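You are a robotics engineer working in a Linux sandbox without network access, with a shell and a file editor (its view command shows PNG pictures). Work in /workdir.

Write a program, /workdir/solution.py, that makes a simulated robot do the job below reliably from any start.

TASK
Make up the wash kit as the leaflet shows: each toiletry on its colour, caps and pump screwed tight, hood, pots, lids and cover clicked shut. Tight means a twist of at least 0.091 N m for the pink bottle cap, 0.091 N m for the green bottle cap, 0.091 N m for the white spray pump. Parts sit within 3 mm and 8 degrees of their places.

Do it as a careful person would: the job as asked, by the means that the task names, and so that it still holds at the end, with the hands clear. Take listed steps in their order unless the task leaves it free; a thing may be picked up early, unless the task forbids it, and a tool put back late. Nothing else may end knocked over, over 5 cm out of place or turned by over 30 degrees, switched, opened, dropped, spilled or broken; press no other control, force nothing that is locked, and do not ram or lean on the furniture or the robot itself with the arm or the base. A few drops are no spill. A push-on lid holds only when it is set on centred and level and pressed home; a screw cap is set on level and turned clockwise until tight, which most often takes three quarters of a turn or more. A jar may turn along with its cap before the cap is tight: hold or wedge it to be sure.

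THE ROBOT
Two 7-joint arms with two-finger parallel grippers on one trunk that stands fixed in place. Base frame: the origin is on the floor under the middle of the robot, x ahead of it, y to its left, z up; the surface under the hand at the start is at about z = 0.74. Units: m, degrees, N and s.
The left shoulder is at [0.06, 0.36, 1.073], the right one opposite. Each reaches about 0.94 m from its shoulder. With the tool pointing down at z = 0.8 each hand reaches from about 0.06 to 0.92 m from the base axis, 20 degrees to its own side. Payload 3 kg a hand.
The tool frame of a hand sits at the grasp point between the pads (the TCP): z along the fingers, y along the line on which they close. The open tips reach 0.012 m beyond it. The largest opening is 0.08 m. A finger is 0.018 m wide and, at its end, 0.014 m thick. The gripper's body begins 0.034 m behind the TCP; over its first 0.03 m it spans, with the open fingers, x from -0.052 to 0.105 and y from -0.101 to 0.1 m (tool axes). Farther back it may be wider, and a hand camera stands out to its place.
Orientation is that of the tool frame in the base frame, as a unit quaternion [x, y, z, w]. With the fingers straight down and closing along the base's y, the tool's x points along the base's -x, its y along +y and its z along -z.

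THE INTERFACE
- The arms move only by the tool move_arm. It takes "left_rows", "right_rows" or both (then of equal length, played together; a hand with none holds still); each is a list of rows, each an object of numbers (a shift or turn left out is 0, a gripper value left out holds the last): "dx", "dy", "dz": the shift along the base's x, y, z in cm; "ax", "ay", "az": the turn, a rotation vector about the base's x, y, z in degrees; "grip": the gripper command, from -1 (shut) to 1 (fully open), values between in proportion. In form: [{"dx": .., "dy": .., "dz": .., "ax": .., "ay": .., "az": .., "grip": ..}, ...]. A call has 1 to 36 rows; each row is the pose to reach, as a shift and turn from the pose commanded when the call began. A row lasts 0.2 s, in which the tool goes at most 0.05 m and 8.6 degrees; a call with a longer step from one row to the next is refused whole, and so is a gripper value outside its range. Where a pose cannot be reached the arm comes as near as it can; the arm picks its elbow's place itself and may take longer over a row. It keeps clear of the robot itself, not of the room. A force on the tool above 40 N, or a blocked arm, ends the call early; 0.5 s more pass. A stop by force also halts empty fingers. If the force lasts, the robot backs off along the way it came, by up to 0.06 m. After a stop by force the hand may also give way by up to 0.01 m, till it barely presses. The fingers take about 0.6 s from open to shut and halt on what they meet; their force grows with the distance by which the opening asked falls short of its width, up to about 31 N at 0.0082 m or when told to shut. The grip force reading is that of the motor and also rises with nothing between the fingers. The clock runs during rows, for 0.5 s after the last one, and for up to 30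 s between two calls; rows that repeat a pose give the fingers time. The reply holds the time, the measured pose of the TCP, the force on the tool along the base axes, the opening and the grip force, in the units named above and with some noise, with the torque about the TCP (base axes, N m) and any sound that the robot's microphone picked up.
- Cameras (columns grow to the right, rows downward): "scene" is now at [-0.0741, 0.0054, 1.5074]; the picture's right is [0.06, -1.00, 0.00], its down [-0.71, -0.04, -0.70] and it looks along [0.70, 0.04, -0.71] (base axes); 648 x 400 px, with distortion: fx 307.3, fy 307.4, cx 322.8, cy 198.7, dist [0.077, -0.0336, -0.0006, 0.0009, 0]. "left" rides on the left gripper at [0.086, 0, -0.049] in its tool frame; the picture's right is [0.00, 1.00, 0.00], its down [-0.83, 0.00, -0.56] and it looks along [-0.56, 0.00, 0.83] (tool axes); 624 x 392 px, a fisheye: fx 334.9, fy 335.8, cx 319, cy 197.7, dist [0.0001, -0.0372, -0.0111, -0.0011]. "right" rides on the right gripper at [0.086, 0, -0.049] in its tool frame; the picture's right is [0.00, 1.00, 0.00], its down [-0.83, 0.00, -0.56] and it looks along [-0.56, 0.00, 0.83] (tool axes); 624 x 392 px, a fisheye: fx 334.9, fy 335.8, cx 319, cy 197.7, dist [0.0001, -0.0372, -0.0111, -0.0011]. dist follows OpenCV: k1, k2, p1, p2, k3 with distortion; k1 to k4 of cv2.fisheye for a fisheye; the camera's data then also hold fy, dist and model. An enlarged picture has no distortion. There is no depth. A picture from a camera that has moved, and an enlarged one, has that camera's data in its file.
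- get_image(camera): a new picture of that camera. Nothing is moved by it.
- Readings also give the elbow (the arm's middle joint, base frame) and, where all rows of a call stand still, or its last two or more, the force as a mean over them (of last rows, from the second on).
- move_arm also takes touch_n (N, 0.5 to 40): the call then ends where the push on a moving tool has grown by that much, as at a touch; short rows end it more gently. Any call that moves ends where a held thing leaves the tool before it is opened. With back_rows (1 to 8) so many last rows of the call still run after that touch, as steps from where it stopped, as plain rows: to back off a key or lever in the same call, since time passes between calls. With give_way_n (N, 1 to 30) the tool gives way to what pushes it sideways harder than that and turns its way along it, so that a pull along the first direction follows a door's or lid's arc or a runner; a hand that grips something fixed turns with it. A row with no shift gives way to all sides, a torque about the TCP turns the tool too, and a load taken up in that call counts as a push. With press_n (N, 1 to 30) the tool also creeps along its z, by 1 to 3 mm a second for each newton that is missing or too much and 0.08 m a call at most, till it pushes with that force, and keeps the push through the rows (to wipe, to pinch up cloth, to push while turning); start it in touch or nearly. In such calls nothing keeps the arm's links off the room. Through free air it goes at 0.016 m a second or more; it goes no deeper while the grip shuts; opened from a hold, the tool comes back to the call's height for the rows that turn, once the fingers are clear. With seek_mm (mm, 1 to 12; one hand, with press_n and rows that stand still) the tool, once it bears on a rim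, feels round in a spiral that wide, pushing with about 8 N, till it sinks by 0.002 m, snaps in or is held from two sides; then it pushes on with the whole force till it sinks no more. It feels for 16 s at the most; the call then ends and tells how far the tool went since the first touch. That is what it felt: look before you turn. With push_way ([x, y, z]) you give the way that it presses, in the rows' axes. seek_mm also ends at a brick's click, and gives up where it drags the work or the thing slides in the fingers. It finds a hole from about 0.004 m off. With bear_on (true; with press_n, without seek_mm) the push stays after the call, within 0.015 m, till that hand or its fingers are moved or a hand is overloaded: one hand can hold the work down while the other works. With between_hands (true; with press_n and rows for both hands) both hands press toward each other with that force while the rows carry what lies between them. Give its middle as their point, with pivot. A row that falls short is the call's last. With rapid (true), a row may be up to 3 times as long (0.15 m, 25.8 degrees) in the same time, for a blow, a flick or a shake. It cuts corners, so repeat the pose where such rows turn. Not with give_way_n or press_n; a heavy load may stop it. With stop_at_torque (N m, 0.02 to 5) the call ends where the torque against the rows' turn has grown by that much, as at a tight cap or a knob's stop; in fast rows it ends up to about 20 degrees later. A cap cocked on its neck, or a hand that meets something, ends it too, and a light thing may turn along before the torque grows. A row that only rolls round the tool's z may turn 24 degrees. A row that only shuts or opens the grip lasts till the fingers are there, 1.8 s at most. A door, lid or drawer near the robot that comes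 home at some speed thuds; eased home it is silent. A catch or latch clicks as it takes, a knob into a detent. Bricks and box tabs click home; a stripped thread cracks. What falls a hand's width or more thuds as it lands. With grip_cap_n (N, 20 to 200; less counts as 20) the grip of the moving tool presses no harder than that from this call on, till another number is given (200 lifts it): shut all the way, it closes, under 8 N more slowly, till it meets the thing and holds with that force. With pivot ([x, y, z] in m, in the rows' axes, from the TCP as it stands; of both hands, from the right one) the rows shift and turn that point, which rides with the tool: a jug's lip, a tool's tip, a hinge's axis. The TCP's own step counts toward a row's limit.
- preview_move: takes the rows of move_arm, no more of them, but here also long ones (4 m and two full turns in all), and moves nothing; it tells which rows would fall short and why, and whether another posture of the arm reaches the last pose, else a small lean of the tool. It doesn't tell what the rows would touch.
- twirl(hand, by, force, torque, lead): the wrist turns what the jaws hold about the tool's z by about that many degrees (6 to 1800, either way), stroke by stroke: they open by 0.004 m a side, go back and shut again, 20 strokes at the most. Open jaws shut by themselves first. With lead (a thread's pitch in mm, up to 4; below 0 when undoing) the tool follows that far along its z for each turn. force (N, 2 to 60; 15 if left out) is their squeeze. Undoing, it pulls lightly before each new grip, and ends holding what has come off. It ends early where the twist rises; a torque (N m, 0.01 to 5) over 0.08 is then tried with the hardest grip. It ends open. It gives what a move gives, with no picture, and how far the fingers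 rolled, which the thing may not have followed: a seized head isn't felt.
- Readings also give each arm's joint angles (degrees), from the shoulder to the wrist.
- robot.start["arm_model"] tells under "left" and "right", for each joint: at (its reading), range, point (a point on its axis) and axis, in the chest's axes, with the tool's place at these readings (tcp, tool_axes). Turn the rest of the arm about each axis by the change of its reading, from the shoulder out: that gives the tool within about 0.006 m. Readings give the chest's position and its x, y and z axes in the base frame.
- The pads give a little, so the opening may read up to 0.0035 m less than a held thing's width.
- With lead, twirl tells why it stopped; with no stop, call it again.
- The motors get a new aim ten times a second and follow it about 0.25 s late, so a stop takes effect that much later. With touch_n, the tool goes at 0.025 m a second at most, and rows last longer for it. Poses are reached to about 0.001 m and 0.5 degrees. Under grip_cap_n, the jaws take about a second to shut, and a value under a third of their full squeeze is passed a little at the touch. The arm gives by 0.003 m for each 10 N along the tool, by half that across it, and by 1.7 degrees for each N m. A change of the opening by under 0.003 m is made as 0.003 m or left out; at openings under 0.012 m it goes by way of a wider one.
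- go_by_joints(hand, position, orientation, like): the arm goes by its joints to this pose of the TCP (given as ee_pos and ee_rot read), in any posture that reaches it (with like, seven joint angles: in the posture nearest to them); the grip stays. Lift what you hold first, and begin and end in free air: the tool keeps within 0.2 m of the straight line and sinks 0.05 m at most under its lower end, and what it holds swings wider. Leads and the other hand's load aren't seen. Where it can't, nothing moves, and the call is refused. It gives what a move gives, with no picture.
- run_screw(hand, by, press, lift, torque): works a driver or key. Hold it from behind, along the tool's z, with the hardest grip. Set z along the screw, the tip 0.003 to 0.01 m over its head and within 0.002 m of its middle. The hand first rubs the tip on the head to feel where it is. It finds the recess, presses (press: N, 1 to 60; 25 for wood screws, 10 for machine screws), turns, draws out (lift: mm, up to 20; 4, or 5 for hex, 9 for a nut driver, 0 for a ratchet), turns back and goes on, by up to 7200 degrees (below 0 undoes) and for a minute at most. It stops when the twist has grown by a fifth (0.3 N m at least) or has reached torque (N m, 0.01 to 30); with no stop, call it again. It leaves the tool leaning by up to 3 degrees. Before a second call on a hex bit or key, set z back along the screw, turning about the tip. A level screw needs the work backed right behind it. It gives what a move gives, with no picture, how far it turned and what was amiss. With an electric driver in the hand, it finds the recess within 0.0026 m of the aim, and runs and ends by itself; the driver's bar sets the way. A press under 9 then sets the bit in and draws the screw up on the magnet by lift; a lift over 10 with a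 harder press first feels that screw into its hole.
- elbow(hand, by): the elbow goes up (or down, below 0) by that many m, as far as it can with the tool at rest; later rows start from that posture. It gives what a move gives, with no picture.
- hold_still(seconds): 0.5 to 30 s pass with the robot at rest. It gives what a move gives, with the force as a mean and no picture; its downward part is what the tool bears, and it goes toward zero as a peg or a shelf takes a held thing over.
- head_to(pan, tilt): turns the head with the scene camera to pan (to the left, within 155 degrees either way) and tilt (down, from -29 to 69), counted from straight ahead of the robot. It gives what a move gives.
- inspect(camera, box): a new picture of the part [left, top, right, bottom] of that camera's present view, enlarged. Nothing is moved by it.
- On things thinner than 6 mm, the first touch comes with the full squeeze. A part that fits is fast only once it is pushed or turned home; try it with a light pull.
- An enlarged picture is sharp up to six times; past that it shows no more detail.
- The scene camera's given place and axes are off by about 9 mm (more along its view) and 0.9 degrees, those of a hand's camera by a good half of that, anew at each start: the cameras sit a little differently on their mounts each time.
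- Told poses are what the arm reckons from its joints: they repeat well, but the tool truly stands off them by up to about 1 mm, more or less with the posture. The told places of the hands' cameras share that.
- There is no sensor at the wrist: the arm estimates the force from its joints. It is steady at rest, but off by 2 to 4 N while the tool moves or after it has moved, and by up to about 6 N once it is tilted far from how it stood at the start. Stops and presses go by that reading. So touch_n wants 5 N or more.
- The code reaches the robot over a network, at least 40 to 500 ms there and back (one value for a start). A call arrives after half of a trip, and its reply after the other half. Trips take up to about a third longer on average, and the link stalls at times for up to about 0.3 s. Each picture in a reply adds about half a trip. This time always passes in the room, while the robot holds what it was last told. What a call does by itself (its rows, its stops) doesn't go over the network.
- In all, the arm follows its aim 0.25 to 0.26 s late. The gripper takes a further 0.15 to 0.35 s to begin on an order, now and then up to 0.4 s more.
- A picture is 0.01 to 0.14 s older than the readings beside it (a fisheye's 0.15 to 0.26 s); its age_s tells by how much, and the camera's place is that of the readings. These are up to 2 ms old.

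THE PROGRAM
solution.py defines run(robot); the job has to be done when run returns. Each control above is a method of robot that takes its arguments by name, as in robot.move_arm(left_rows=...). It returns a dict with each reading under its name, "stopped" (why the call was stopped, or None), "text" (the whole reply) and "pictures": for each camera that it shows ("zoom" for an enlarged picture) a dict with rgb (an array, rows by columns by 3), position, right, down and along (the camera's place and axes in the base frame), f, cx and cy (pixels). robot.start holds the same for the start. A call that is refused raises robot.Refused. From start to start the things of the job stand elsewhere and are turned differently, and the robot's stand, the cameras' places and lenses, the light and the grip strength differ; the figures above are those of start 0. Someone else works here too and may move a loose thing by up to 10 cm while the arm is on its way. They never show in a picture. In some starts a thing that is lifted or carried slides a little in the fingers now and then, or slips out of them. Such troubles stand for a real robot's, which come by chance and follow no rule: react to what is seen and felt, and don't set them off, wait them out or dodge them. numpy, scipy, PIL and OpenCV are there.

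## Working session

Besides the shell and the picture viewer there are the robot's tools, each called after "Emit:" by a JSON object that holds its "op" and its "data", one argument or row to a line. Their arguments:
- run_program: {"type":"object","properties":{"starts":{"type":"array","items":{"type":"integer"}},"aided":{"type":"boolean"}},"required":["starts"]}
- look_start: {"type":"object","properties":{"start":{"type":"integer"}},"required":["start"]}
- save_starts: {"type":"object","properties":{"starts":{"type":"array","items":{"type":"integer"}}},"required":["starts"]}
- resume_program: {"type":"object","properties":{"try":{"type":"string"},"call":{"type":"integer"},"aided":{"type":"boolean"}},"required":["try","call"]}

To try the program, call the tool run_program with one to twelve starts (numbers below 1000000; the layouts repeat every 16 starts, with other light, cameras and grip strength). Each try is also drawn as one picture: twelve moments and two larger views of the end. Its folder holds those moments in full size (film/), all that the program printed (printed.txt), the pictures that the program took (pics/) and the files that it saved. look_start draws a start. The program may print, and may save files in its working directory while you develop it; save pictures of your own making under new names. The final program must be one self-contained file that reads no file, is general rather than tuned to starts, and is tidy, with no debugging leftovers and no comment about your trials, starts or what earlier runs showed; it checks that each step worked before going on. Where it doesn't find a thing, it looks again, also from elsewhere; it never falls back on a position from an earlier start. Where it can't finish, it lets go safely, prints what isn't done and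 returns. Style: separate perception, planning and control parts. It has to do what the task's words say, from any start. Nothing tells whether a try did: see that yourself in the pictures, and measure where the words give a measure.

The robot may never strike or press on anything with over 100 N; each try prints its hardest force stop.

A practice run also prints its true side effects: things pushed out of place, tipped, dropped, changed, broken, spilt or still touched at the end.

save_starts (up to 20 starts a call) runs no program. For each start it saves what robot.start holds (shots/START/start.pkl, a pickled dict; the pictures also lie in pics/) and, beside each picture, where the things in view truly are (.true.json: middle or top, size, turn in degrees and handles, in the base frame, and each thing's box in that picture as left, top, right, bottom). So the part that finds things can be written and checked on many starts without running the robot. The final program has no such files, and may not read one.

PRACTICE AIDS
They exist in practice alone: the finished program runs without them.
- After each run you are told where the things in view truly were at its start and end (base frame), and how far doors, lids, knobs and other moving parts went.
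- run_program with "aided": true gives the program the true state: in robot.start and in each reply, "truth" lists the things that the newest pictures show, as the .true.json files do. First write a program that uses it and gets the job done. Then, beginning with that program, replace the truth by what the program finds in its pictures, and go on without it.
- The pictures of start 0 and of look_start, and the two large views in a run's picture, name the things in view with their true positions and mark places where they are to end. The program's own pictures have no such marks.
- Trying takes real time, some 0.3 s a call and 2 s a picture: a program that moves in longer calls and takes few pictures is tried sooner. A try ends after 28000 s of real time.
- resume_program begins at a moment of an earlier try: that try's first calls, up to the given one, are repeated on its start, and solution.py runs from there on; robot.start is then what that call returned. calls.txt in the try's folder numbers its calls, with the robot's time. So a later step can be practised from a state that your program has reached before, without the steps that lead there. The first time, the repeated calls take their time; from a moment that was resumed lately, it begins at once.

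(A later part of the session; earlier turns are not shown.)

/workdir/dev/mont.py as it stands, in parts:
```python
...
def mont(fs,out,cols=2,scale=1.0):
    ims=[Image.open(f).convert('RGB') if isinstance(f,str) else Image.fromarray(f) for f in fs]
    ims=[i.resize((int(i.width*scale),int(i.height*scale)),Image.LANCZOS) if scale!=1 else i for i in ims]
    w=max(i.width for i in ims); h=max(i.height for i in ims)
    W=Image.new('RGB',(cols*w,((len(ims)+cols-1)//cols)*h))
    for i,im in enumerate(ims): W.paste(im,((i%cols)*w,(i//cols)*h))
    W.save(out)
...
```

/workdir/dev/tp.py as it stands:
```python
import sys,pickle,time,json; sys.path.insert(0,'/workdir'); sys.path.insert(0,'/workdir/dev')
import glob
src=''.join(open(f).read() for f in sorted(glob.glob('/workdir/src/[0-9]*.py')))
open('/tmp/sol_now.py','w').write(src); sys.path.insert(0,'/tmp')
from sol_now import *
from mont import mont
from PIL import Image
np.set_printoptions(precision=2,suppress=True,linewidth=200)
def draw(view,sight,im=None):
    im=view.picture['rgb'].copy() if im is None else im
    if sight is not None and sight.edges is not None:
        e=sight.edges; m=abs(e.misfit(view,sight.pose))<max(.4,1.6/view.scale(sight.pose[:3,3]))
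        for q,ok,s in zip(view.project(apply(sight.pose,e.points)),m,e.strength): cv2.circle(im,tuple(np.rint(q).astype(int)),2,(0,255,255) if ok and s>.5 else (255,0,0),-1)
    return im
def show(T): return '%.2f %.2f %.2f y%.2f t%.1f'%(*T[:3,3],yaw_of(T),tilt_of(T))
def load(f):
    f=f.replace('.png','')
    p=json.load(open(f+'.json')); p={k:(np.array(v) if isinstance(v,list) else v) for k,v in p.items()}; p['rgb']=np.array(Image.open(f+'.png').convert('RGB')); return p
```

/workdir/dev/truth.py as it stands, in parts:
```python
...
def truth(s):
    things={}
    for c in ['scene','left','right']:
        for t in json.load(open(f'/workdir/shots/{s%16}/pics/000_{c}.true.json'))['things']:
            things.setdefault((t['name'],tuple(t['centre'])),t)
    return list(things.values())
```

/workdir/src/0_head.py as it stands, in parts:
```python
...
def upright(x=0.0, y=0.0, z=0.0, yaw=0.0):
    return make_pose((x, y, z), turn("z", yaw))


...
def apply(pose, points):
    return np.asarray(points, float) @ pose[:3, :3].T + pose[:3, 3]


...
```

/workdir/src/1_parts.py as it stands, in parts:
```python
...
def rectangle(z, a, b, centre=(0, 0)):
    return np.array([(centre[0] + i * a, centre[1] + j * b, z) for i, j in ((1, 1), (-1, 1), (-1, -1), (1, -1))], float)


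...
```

View /workdir/pics/m.png

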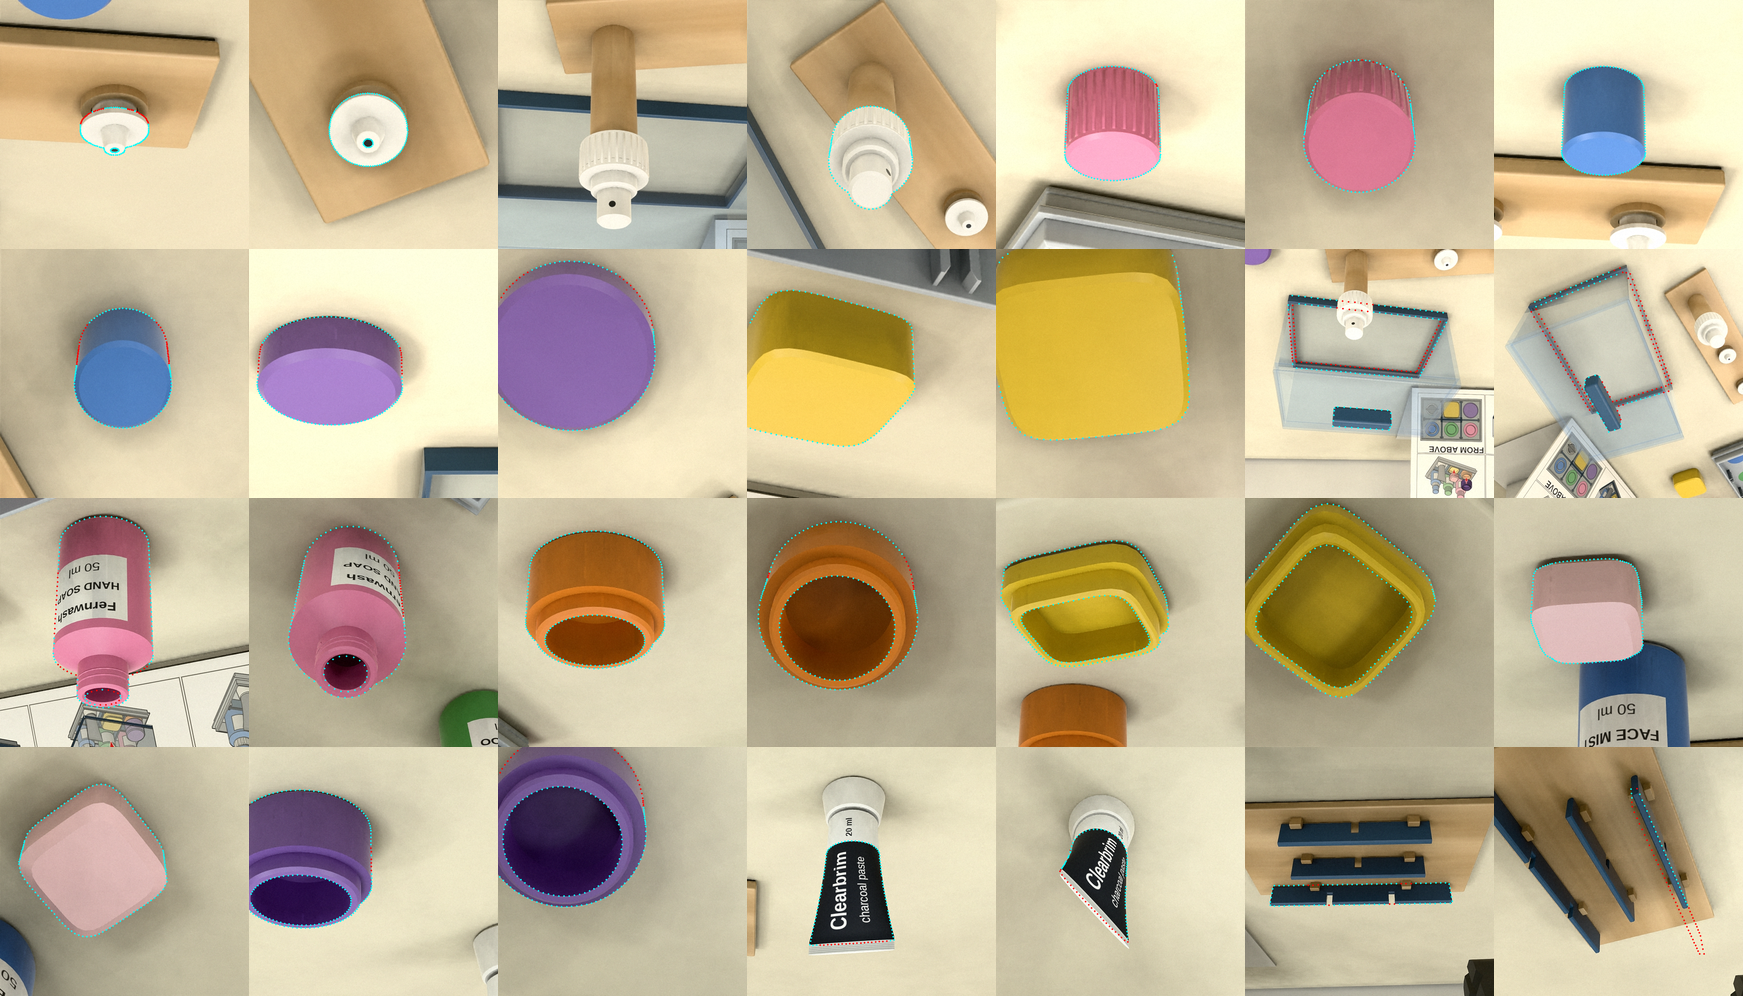

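View /workdir/pics/leaf0.png

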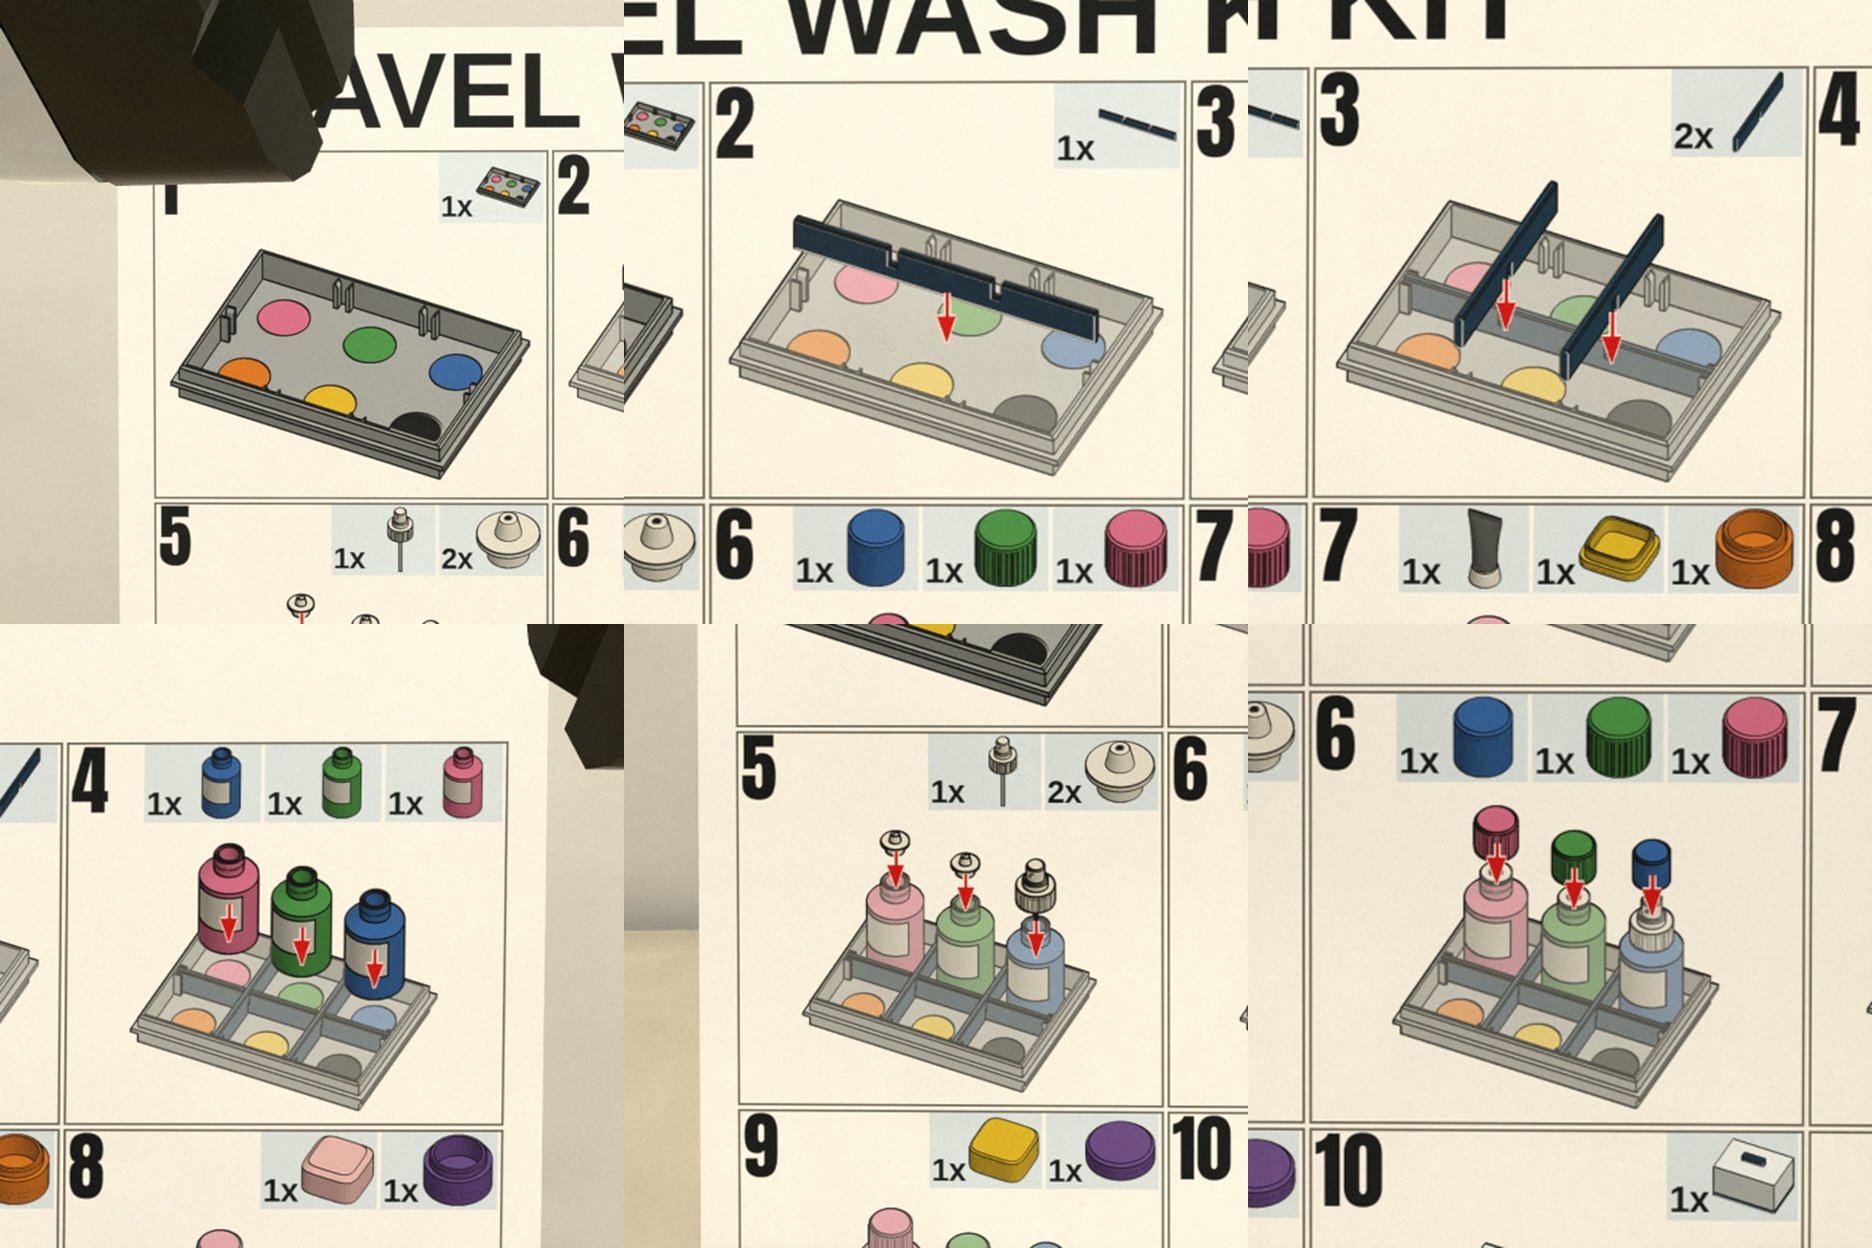

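View /workdir/start0/pics/000_scene.png

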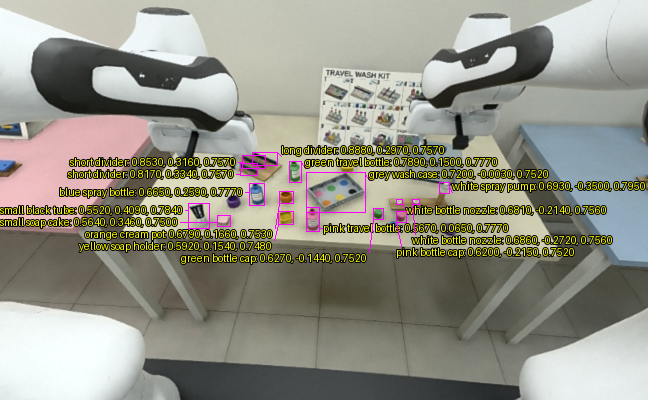

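View /workdir/pics/leaf1.png

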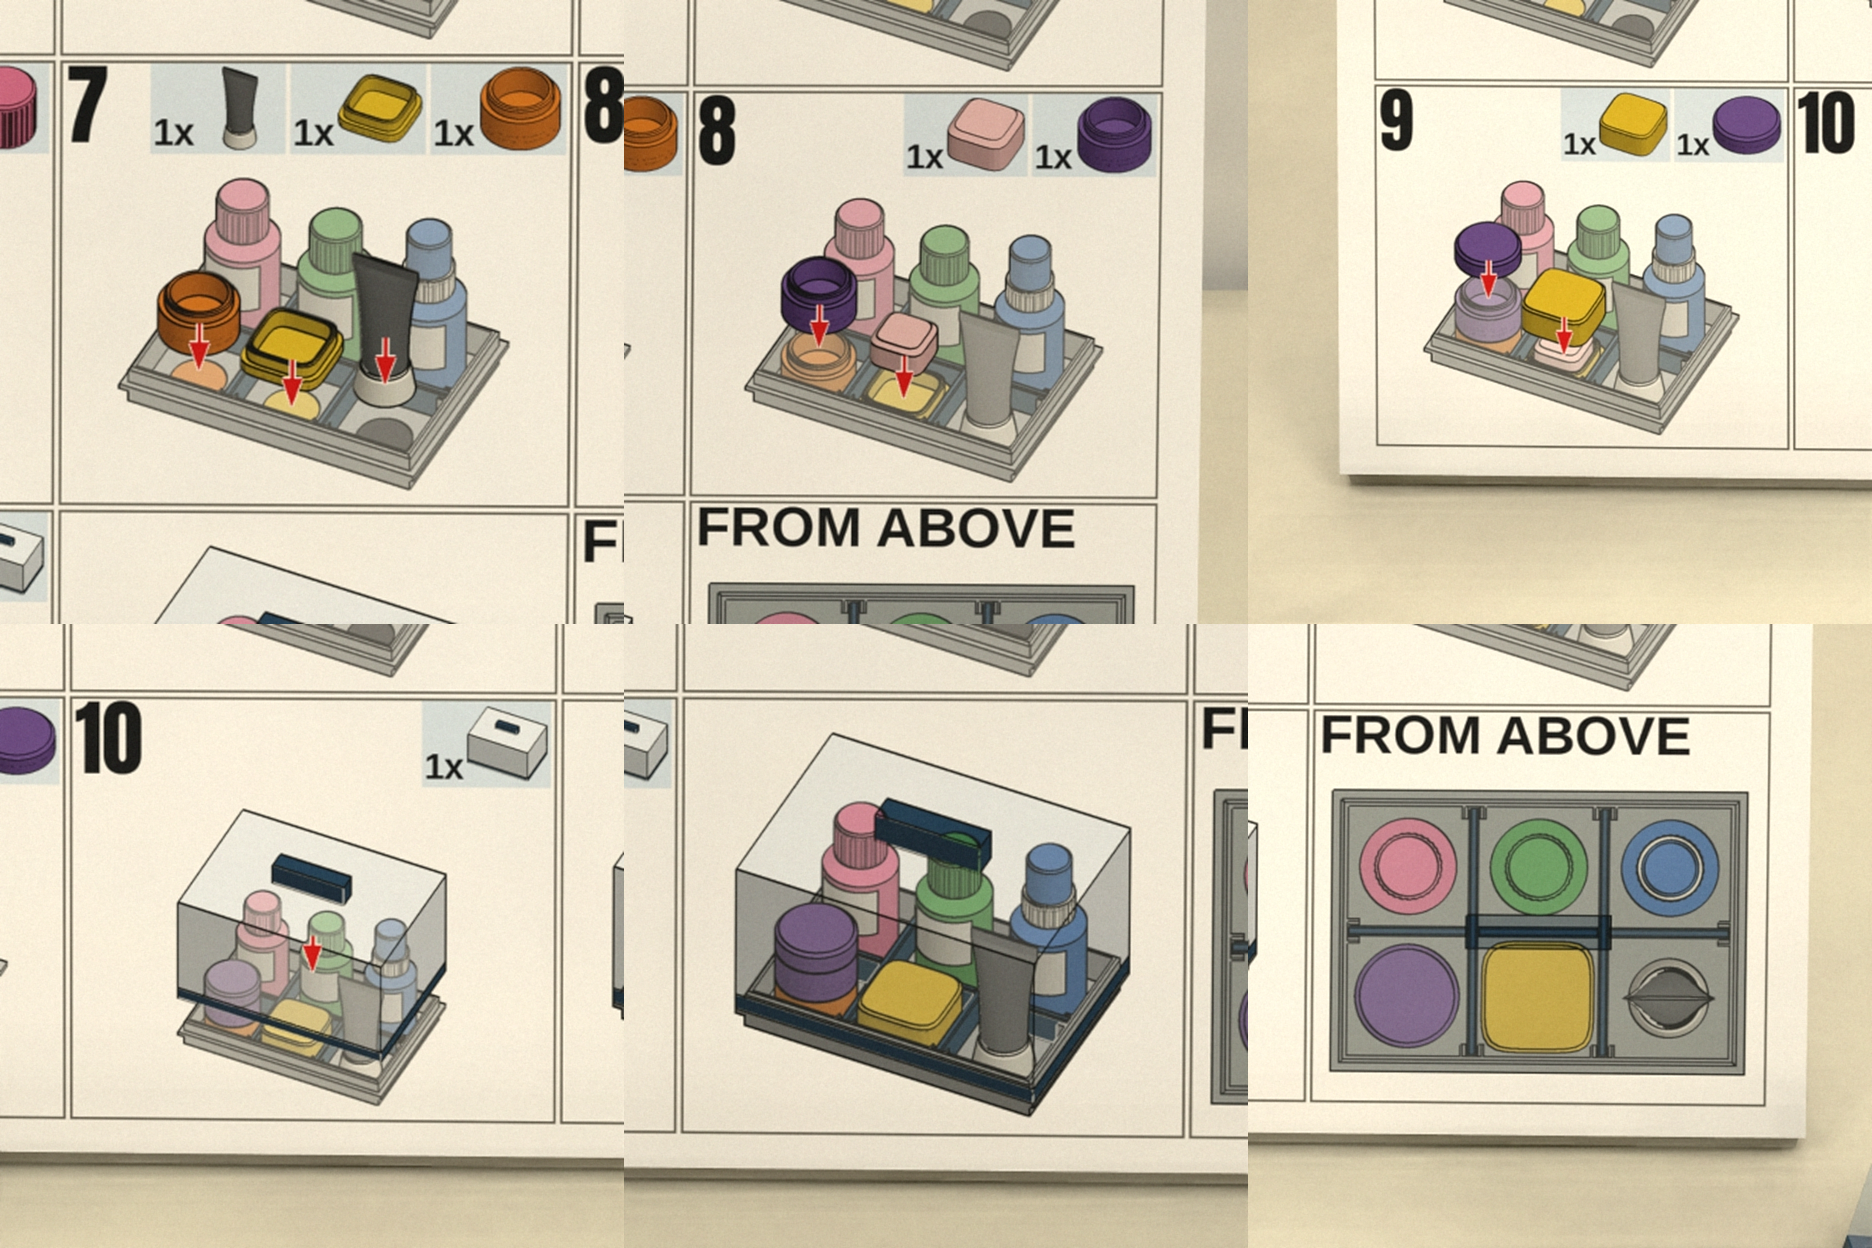

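```bash
cd /workdir; cat dev/truth.py; cat dev/mont.py; python3 -c "
import sys; sys.path.insert(0,'dev')
from truth import *
import json
t=truth(0)
print(t if isinstance(t,dict) else t[:3])
"; ls shots/0 shots/0/pics; cat runs/010_start1/calls.txt | head -30; tail -5 runs/010_start1/printed.txt
```

```text
import json, numpy as np
def truth(s):
    things={}
    for c in ['scene','left','right']:
        for t in json.load(open(f'/workdir/shots/{s%16}/pics/000_{c}.true.json'))['things']:
            things.setdefault((t['name'],tuple(t['centre'])),t)
    return list(things.values())
import sys, glob
from PIL import Image
def mont(fs,out,cols=2,scale=1.0):
    ims=[Image.open(f).convert('RGB') if isinstance(f,str) else Image.fromarray(f) for f in fs]
    ims=[i.resize((int(i.width*scale),int(i.height*scale)),Image.LANCZOS) if scale!=1 else i for i in ims]
    w=max(i.width for i in ims); h=max(i.height for i in ims)
    W=Image.new('RGB',(cols*w,((len(ims)+cols-1)//cols)*h))
    for i,im in enumerate(ims): W.paste(im,((i%cols)*w,(i//cols)*h))
    W.save(out)
if __name__=='__main__':
    mont(sys.argv[4:],sys.argv[1],int(sys.argv[2]),float(sys.argv[3]))
[{'name': 'grey wash case', 'centre': [0.72, -0.003, 0.752], 'size': [0.171, 0.117, 0.024], 'yaw': -55.0, 'tilt': 0, 'foot_top_z': [0.74, 0.764], 'box': [306, 172, 365, 212]}, {'name': 'long divider', 'centre': [0.888, 0.297, 0.757], 'size': [0.157, 0.004, 0.019], 'yaw': -117.0, 'tilt': 0, 'foot_top_z': [0.748, 0.767], 'box': [252, 152, 277, 165]}, {'name': 'short divider', 'centre': [0.853, 0.316, 0.757], 'size': [0.103, 0.004, 0.019], 'yaw': -117.0, 'tilt': 0, 'foot_top_z': [0.748, 0.767], 'box': [242, 155, 265, 168]}]
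shots/0:
pics
start.pkl

shots/0/pics:
000_left.json
000_left.png
000_left.true.json
000_right.json
000_right.png
000_right.true.json
000_scene.json
000_scene.png
000_scene.true.json
1 2.4 s move_arm
2 3.9 s move_arm
3 6.4 s move_arm
4 7.3 s move_arm
5 8.8 s move_arm
6 11.3 s move_arm
7 14.4 s move_arm
8 15.7 s move_arm
9 16.6 s move_arm
10 17.9 s move_arm
11 20.9 s move_arm
12 22.5 s move_arm
13 23.8 s move_arm
14 25.1 s move_arm
15 28.0 s move_arm
16 28.2 s inspect
L pushed t 6.4 p [0.8099 0.3847 0.7574] w 0.0 gf 25.9 f [0.6 1.5 0.5] tq [0.05, 0.15, 0.04] q [-0.8, 55.7, -1.2, 85.5, 3.2, 24.0, -4.2]
R t 16.6 p [ 0.6434 -0.0213  0.7676] w 0.0301 gf 0.1 f [-0.3 -1.3  1. ] tq [0.05, 0.04, -0.06] q [17.7, 48.0, 13.7, 95.3, -16.3, 38.5, -53.6]
gripped t 17.9 p [ 0.6433 -0.0213  0.7676] w 0.0026 gf 39.9 f [-0.5 -0.9  1. ] tq [0.05, 0.07, -0.02] q [17.7, 48.0, 13.7, 95.3, -16.3, 38.5, -53.7]
dragged t 20.9 p [ 0.5826 -0.0216  0.7675] w 0.0026 gf 39.8 f [ 3.2 -0.1  0.8] tq [-0.02, 0.43, 0.07] q [18.8, 41.3, 13.9, 108.7, -17.3, 32.0, -49.3]
turned t 22.5 p [ 0.5834 -0.0212  0.7677] w 0.0026 gf 39.8 f [ 3.1 -1.4  0.2] tq [-0.05, 0.38, 0.2] q [20.6, 41.1, 12.2, 108.4, -14.9, 32.1, -41.1]
```

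```bash
cd /workdir; ls -t pics | head -40; ls runs/00[3-6]*/pics | head -70; python3 -c "
import pickle
s=pickle.load(open('shots/0/start.pkl','rb'))
print(s.keys())
for side in ('left','right'):
    m=s['arm_model'][side]
    print(side, m if len(str(m))<1500 else str(m)[:1500])
"
```

```text
m.png
m2.png
m3.png
hand.png
leaf1.png
leaf0.png
all16.png
runs/003_start1/pics:
000_left.json
000_left.png
000_right.json
000_right.png
000_scene.json
000_scene.png
002_right.json
002_right.png

runs/004_start1/pics:
000_left.json
000_left.png
000_right.json
000_right.png
000_scene.json
000_scene.png
002_zoom.json
002_zoom.png
003_zoom.json
003_zoom.png
004_zoom.json
004_zoom.png
005_zoom.json
005_zoom.png
006_zoom.json
006_zoom.png
007_zoom.json
007_zoom.png
008_zoom.json
008_zoom.png
009_zoom.json
009_zoom.png
010_zoom.json
010_zoom.png
012_zoom.json
012_zoom.png
013_zoom.json
013_zoom.png
014_zoom.json
014_zoom.png

runs/005_start1/pics:
000_left.json
000_left.png
000_right.json
000_right.png
000_scene.json
000_scene.png
006_zoom.json
006_zoom.png
007_right.json
007_right.png
011_zoom.json
011_zoom.png
012_right.json
012_right.png
016_zoom.json
016_zoom.png
017_right.json
017_right.png
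022_zoom.json
022_zoom.png
023_right.json
023_right.png

runs/006_start1/pics:
000_left.json
000_left.png
000_right.json
dict_keys(['stopped', 'text', 'time_s', 'left_ee_pos', 'left_ee_rot', 'left_wrist_force', 'left_wrist_torque', 'left_gripper_width', 'left_gripper_force', 'left_joint angles', 'left_elbow', 'right_ee_pos', 'right_ee_rot', 'right_wrist_force', 'right_wrist_torque', 'right_gripper_width', 'right_gripper_force', 'right_joint angles', 'right_elbow', 'chest position', 'chest axes', 'head pan, tilt', 'pictures', 'arm_model'])
left {'at': [5.28, -24.84, 7.21, 144.15, 3.49, 60.57, 10.21], 'range': [[-164.0, 164.0], [-99.0, 99.0], [-164.0, 164.0], [6.0, 174.0], [-164.0, 164.0], [-33.0, 179.0], [-209.0, 119.0]], 'point': [[0.06, 0.36, 0.0], [0.06, 0.36, 0.0], [-0.0722, 0.3722, 0.2868], [0.0008, 0.3551, 0.3211], [0.369, 0.2843, 0.2042], [0.369, 0.2843, 0.2042], [0.4556, 0.2688, 0.0971]], 'axis': [[0.0, 0.0, -1.0], [0.0921, 0.9958, 0.0], [0.4183, -0.0387, -0.9075], [0.2047, 0.9774, 0.0527], [-0.8574, 0.1531, 0.4914], [0.1755, 0.9845, -0.0004], [0.0001, 0.0004, 1.0]], 'slides': [False, False, False, False, False, False, False], 'tcp': [0.4556, 0.2687, -0.0029], 'tool_axes': [[-1.0, -0.0018, 0.0001], [-0.0018, 1.0, -0.0004], [-0.0001, -0.0004, -1.0]]}
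right {'at': [4.93, 5.05, 4.84, 117.65, -0.48, 57.35, 9.94], 'range': [[-164.0, 164.0], [-99.0, 99.0], [-164.0, 164.0], [6.0, 174.0], [-164.0, 164.0], [-33.0, 179.0], [-209.0, 119.0]], 'point': [[0.06, -0.36, 0.0], [0.06, -0.36, 0.0], [0.0877, -0.3576, 0.3148], [0.1687, -0.3436, 0.3075], [0.531, -0.2803, 0.1696], [0.531, -0.2803, 0.1696], [0.6176, -0.265, 0.0626]], 'axis': [[0.0, 0.0, 1.0], [-0.086, 0.9963, 0.0], [0.0877, 0.0076, 0.9961], [-0.1694, 0.9855, 0.0074], [0.8289, 0.1466, -0.5399], [-0.1739, 0.9848, 0.0004], [-0.0006, 0.0003, -1.0]], 'slides': [False, False, False, False, False, False, False], 'tcp': [0.6175, -0.265, -0.0374], 'tool_axes': [[-1.0, -0.0013, 0.0006], [-0.0013, 1.0, 0.0003], [-0.0006, 0.0003, -1.0]]}
```

View /workdir/pics/hand.png

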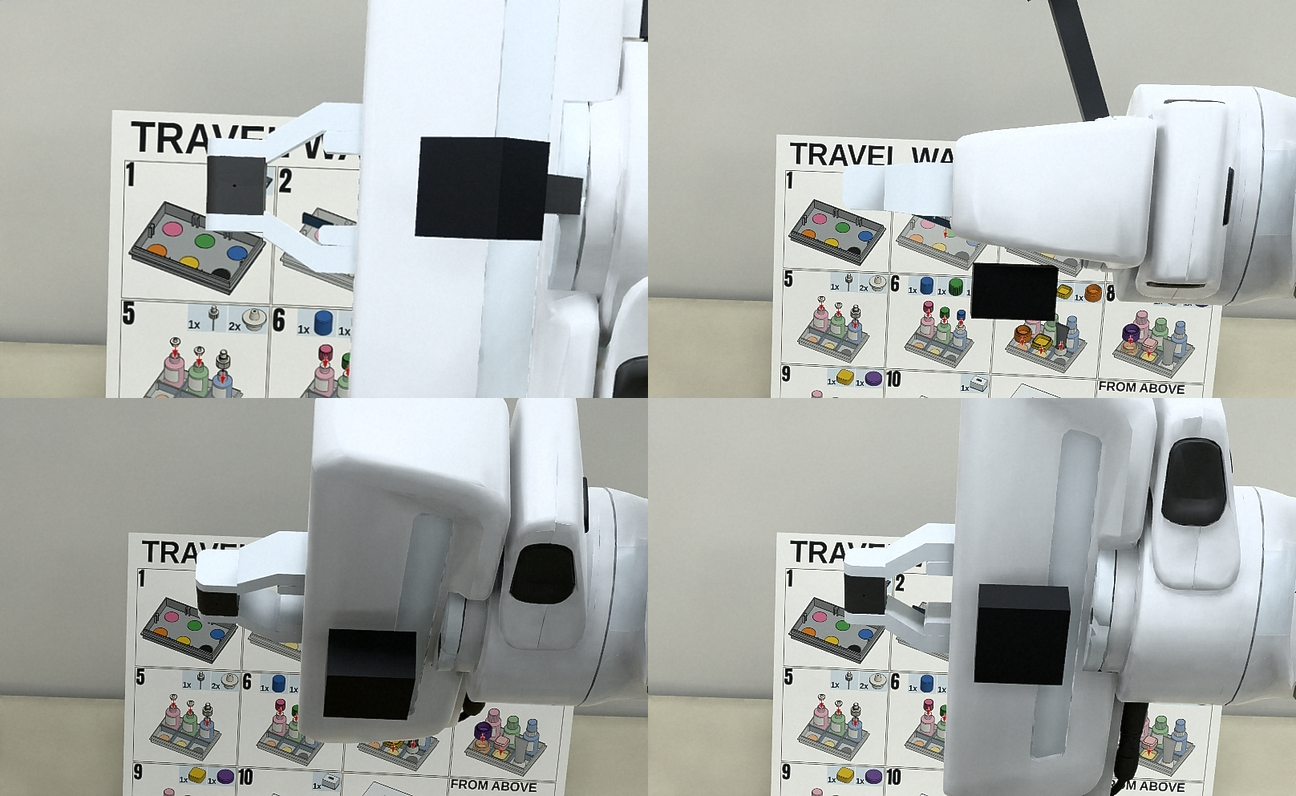

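View /workdir/pics/all16.png

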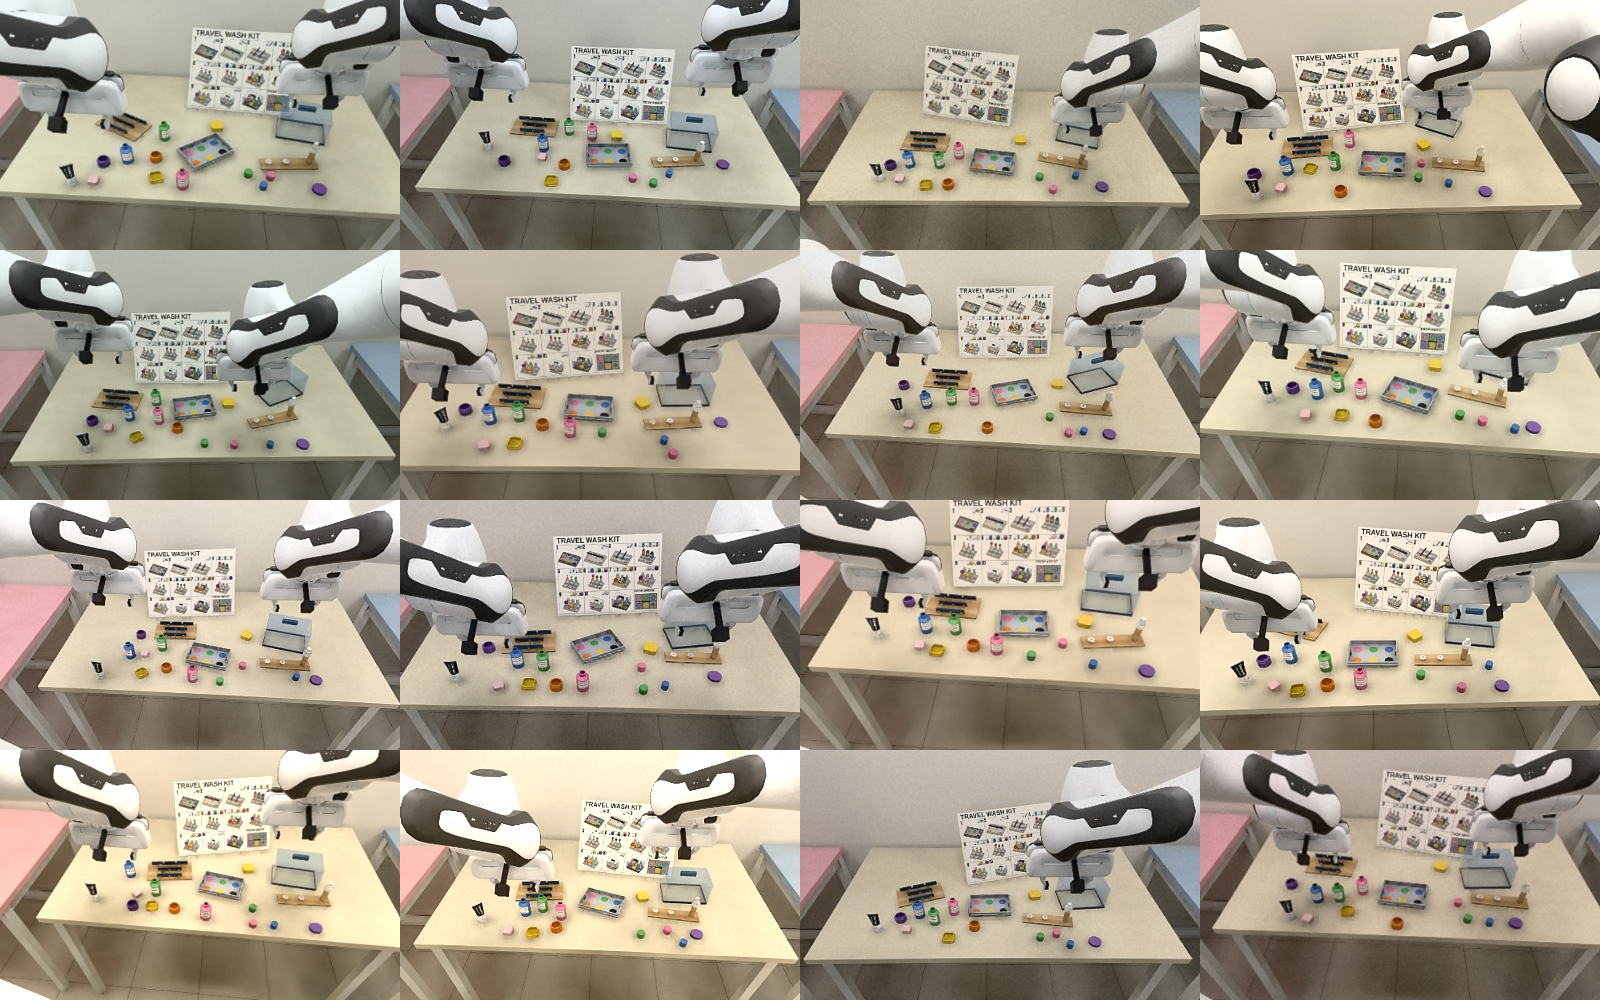

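```bash
cd /workdir; cat > dev/lay.py <<'E'
from tp import *
from truth import truth
S=1.0
ims=[]
for s in range(16):
    im=np.full((460,1000,3),255,np.uint8)
    px=lambda p:(int(500-p[1]),int(960-p[0]))
    for sg in (1,-1): cv2.circle(im,px((60,360*sg)),795,(200,200,200),1)
    for t in truth(s):
        c=1000*np.array(t['centre']); sz=1000*np.array(t['size']); P=upright(*c,t['yaw'])
        if 'divider' in t['name'] or 'case' in t['name'] or 'holder' in t['name'] or 'soap c' in t['name']:
            cv2.polylines(im,[np.array([px(p) for p in apply(P,rectangle(0,sz[0]/2,sz[1]/2))])],True,(0,0,0),1)
        else: cv2.circle(im,px(c),int(sz[0]/2),(255,0,0) if sz[2]>60 else (0,0,255),2)
        if t['name']=='long divider':
            cv2.polylines(im,[np.array([px(p) for p in apply(P,rectangle(0,92,62,(0,-40)))])],True,(200,120,0),1)
            ends=apply(P,[(x,0,0) for x in (-60,0,60)]); print(s,np.hypot(ends[:,0]-60,ends[:,1]-360).round(),t['yaw'])
    cv2.putText(im,str(s),(10,30),0,1,(0,0,0),2); ims.append(im)
mont(ims,'/workdir/pics/m.png',4,0.45)
E
cd dev; python3 lay.py
```

```text
0 [855. 830. 809.] -117.0
1 [839. 838. 842.] -93.0
2 [796. 795. 799.] -94.0
3 [787. 797. 810.] -85.0
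4 [803. 795. 791.] -98.0
5 [799. 800. 806.] -94.0
6 [807. 811. 818.] -92.0
7 [837. 826. 820.] -101.0
8 [853. 866. 883.] -89.0
9 [774. 786. 801.] -85.0
10 [802. 805. 814.] -93.0
11 [882. 863. 849.] -111.0
12 [787. 805. 827.] -82.0
13 [779. 789. 804.] -85.0
14 [803. 823. 846.] -71.0
15 [837. 833. 832.] -96.0
```

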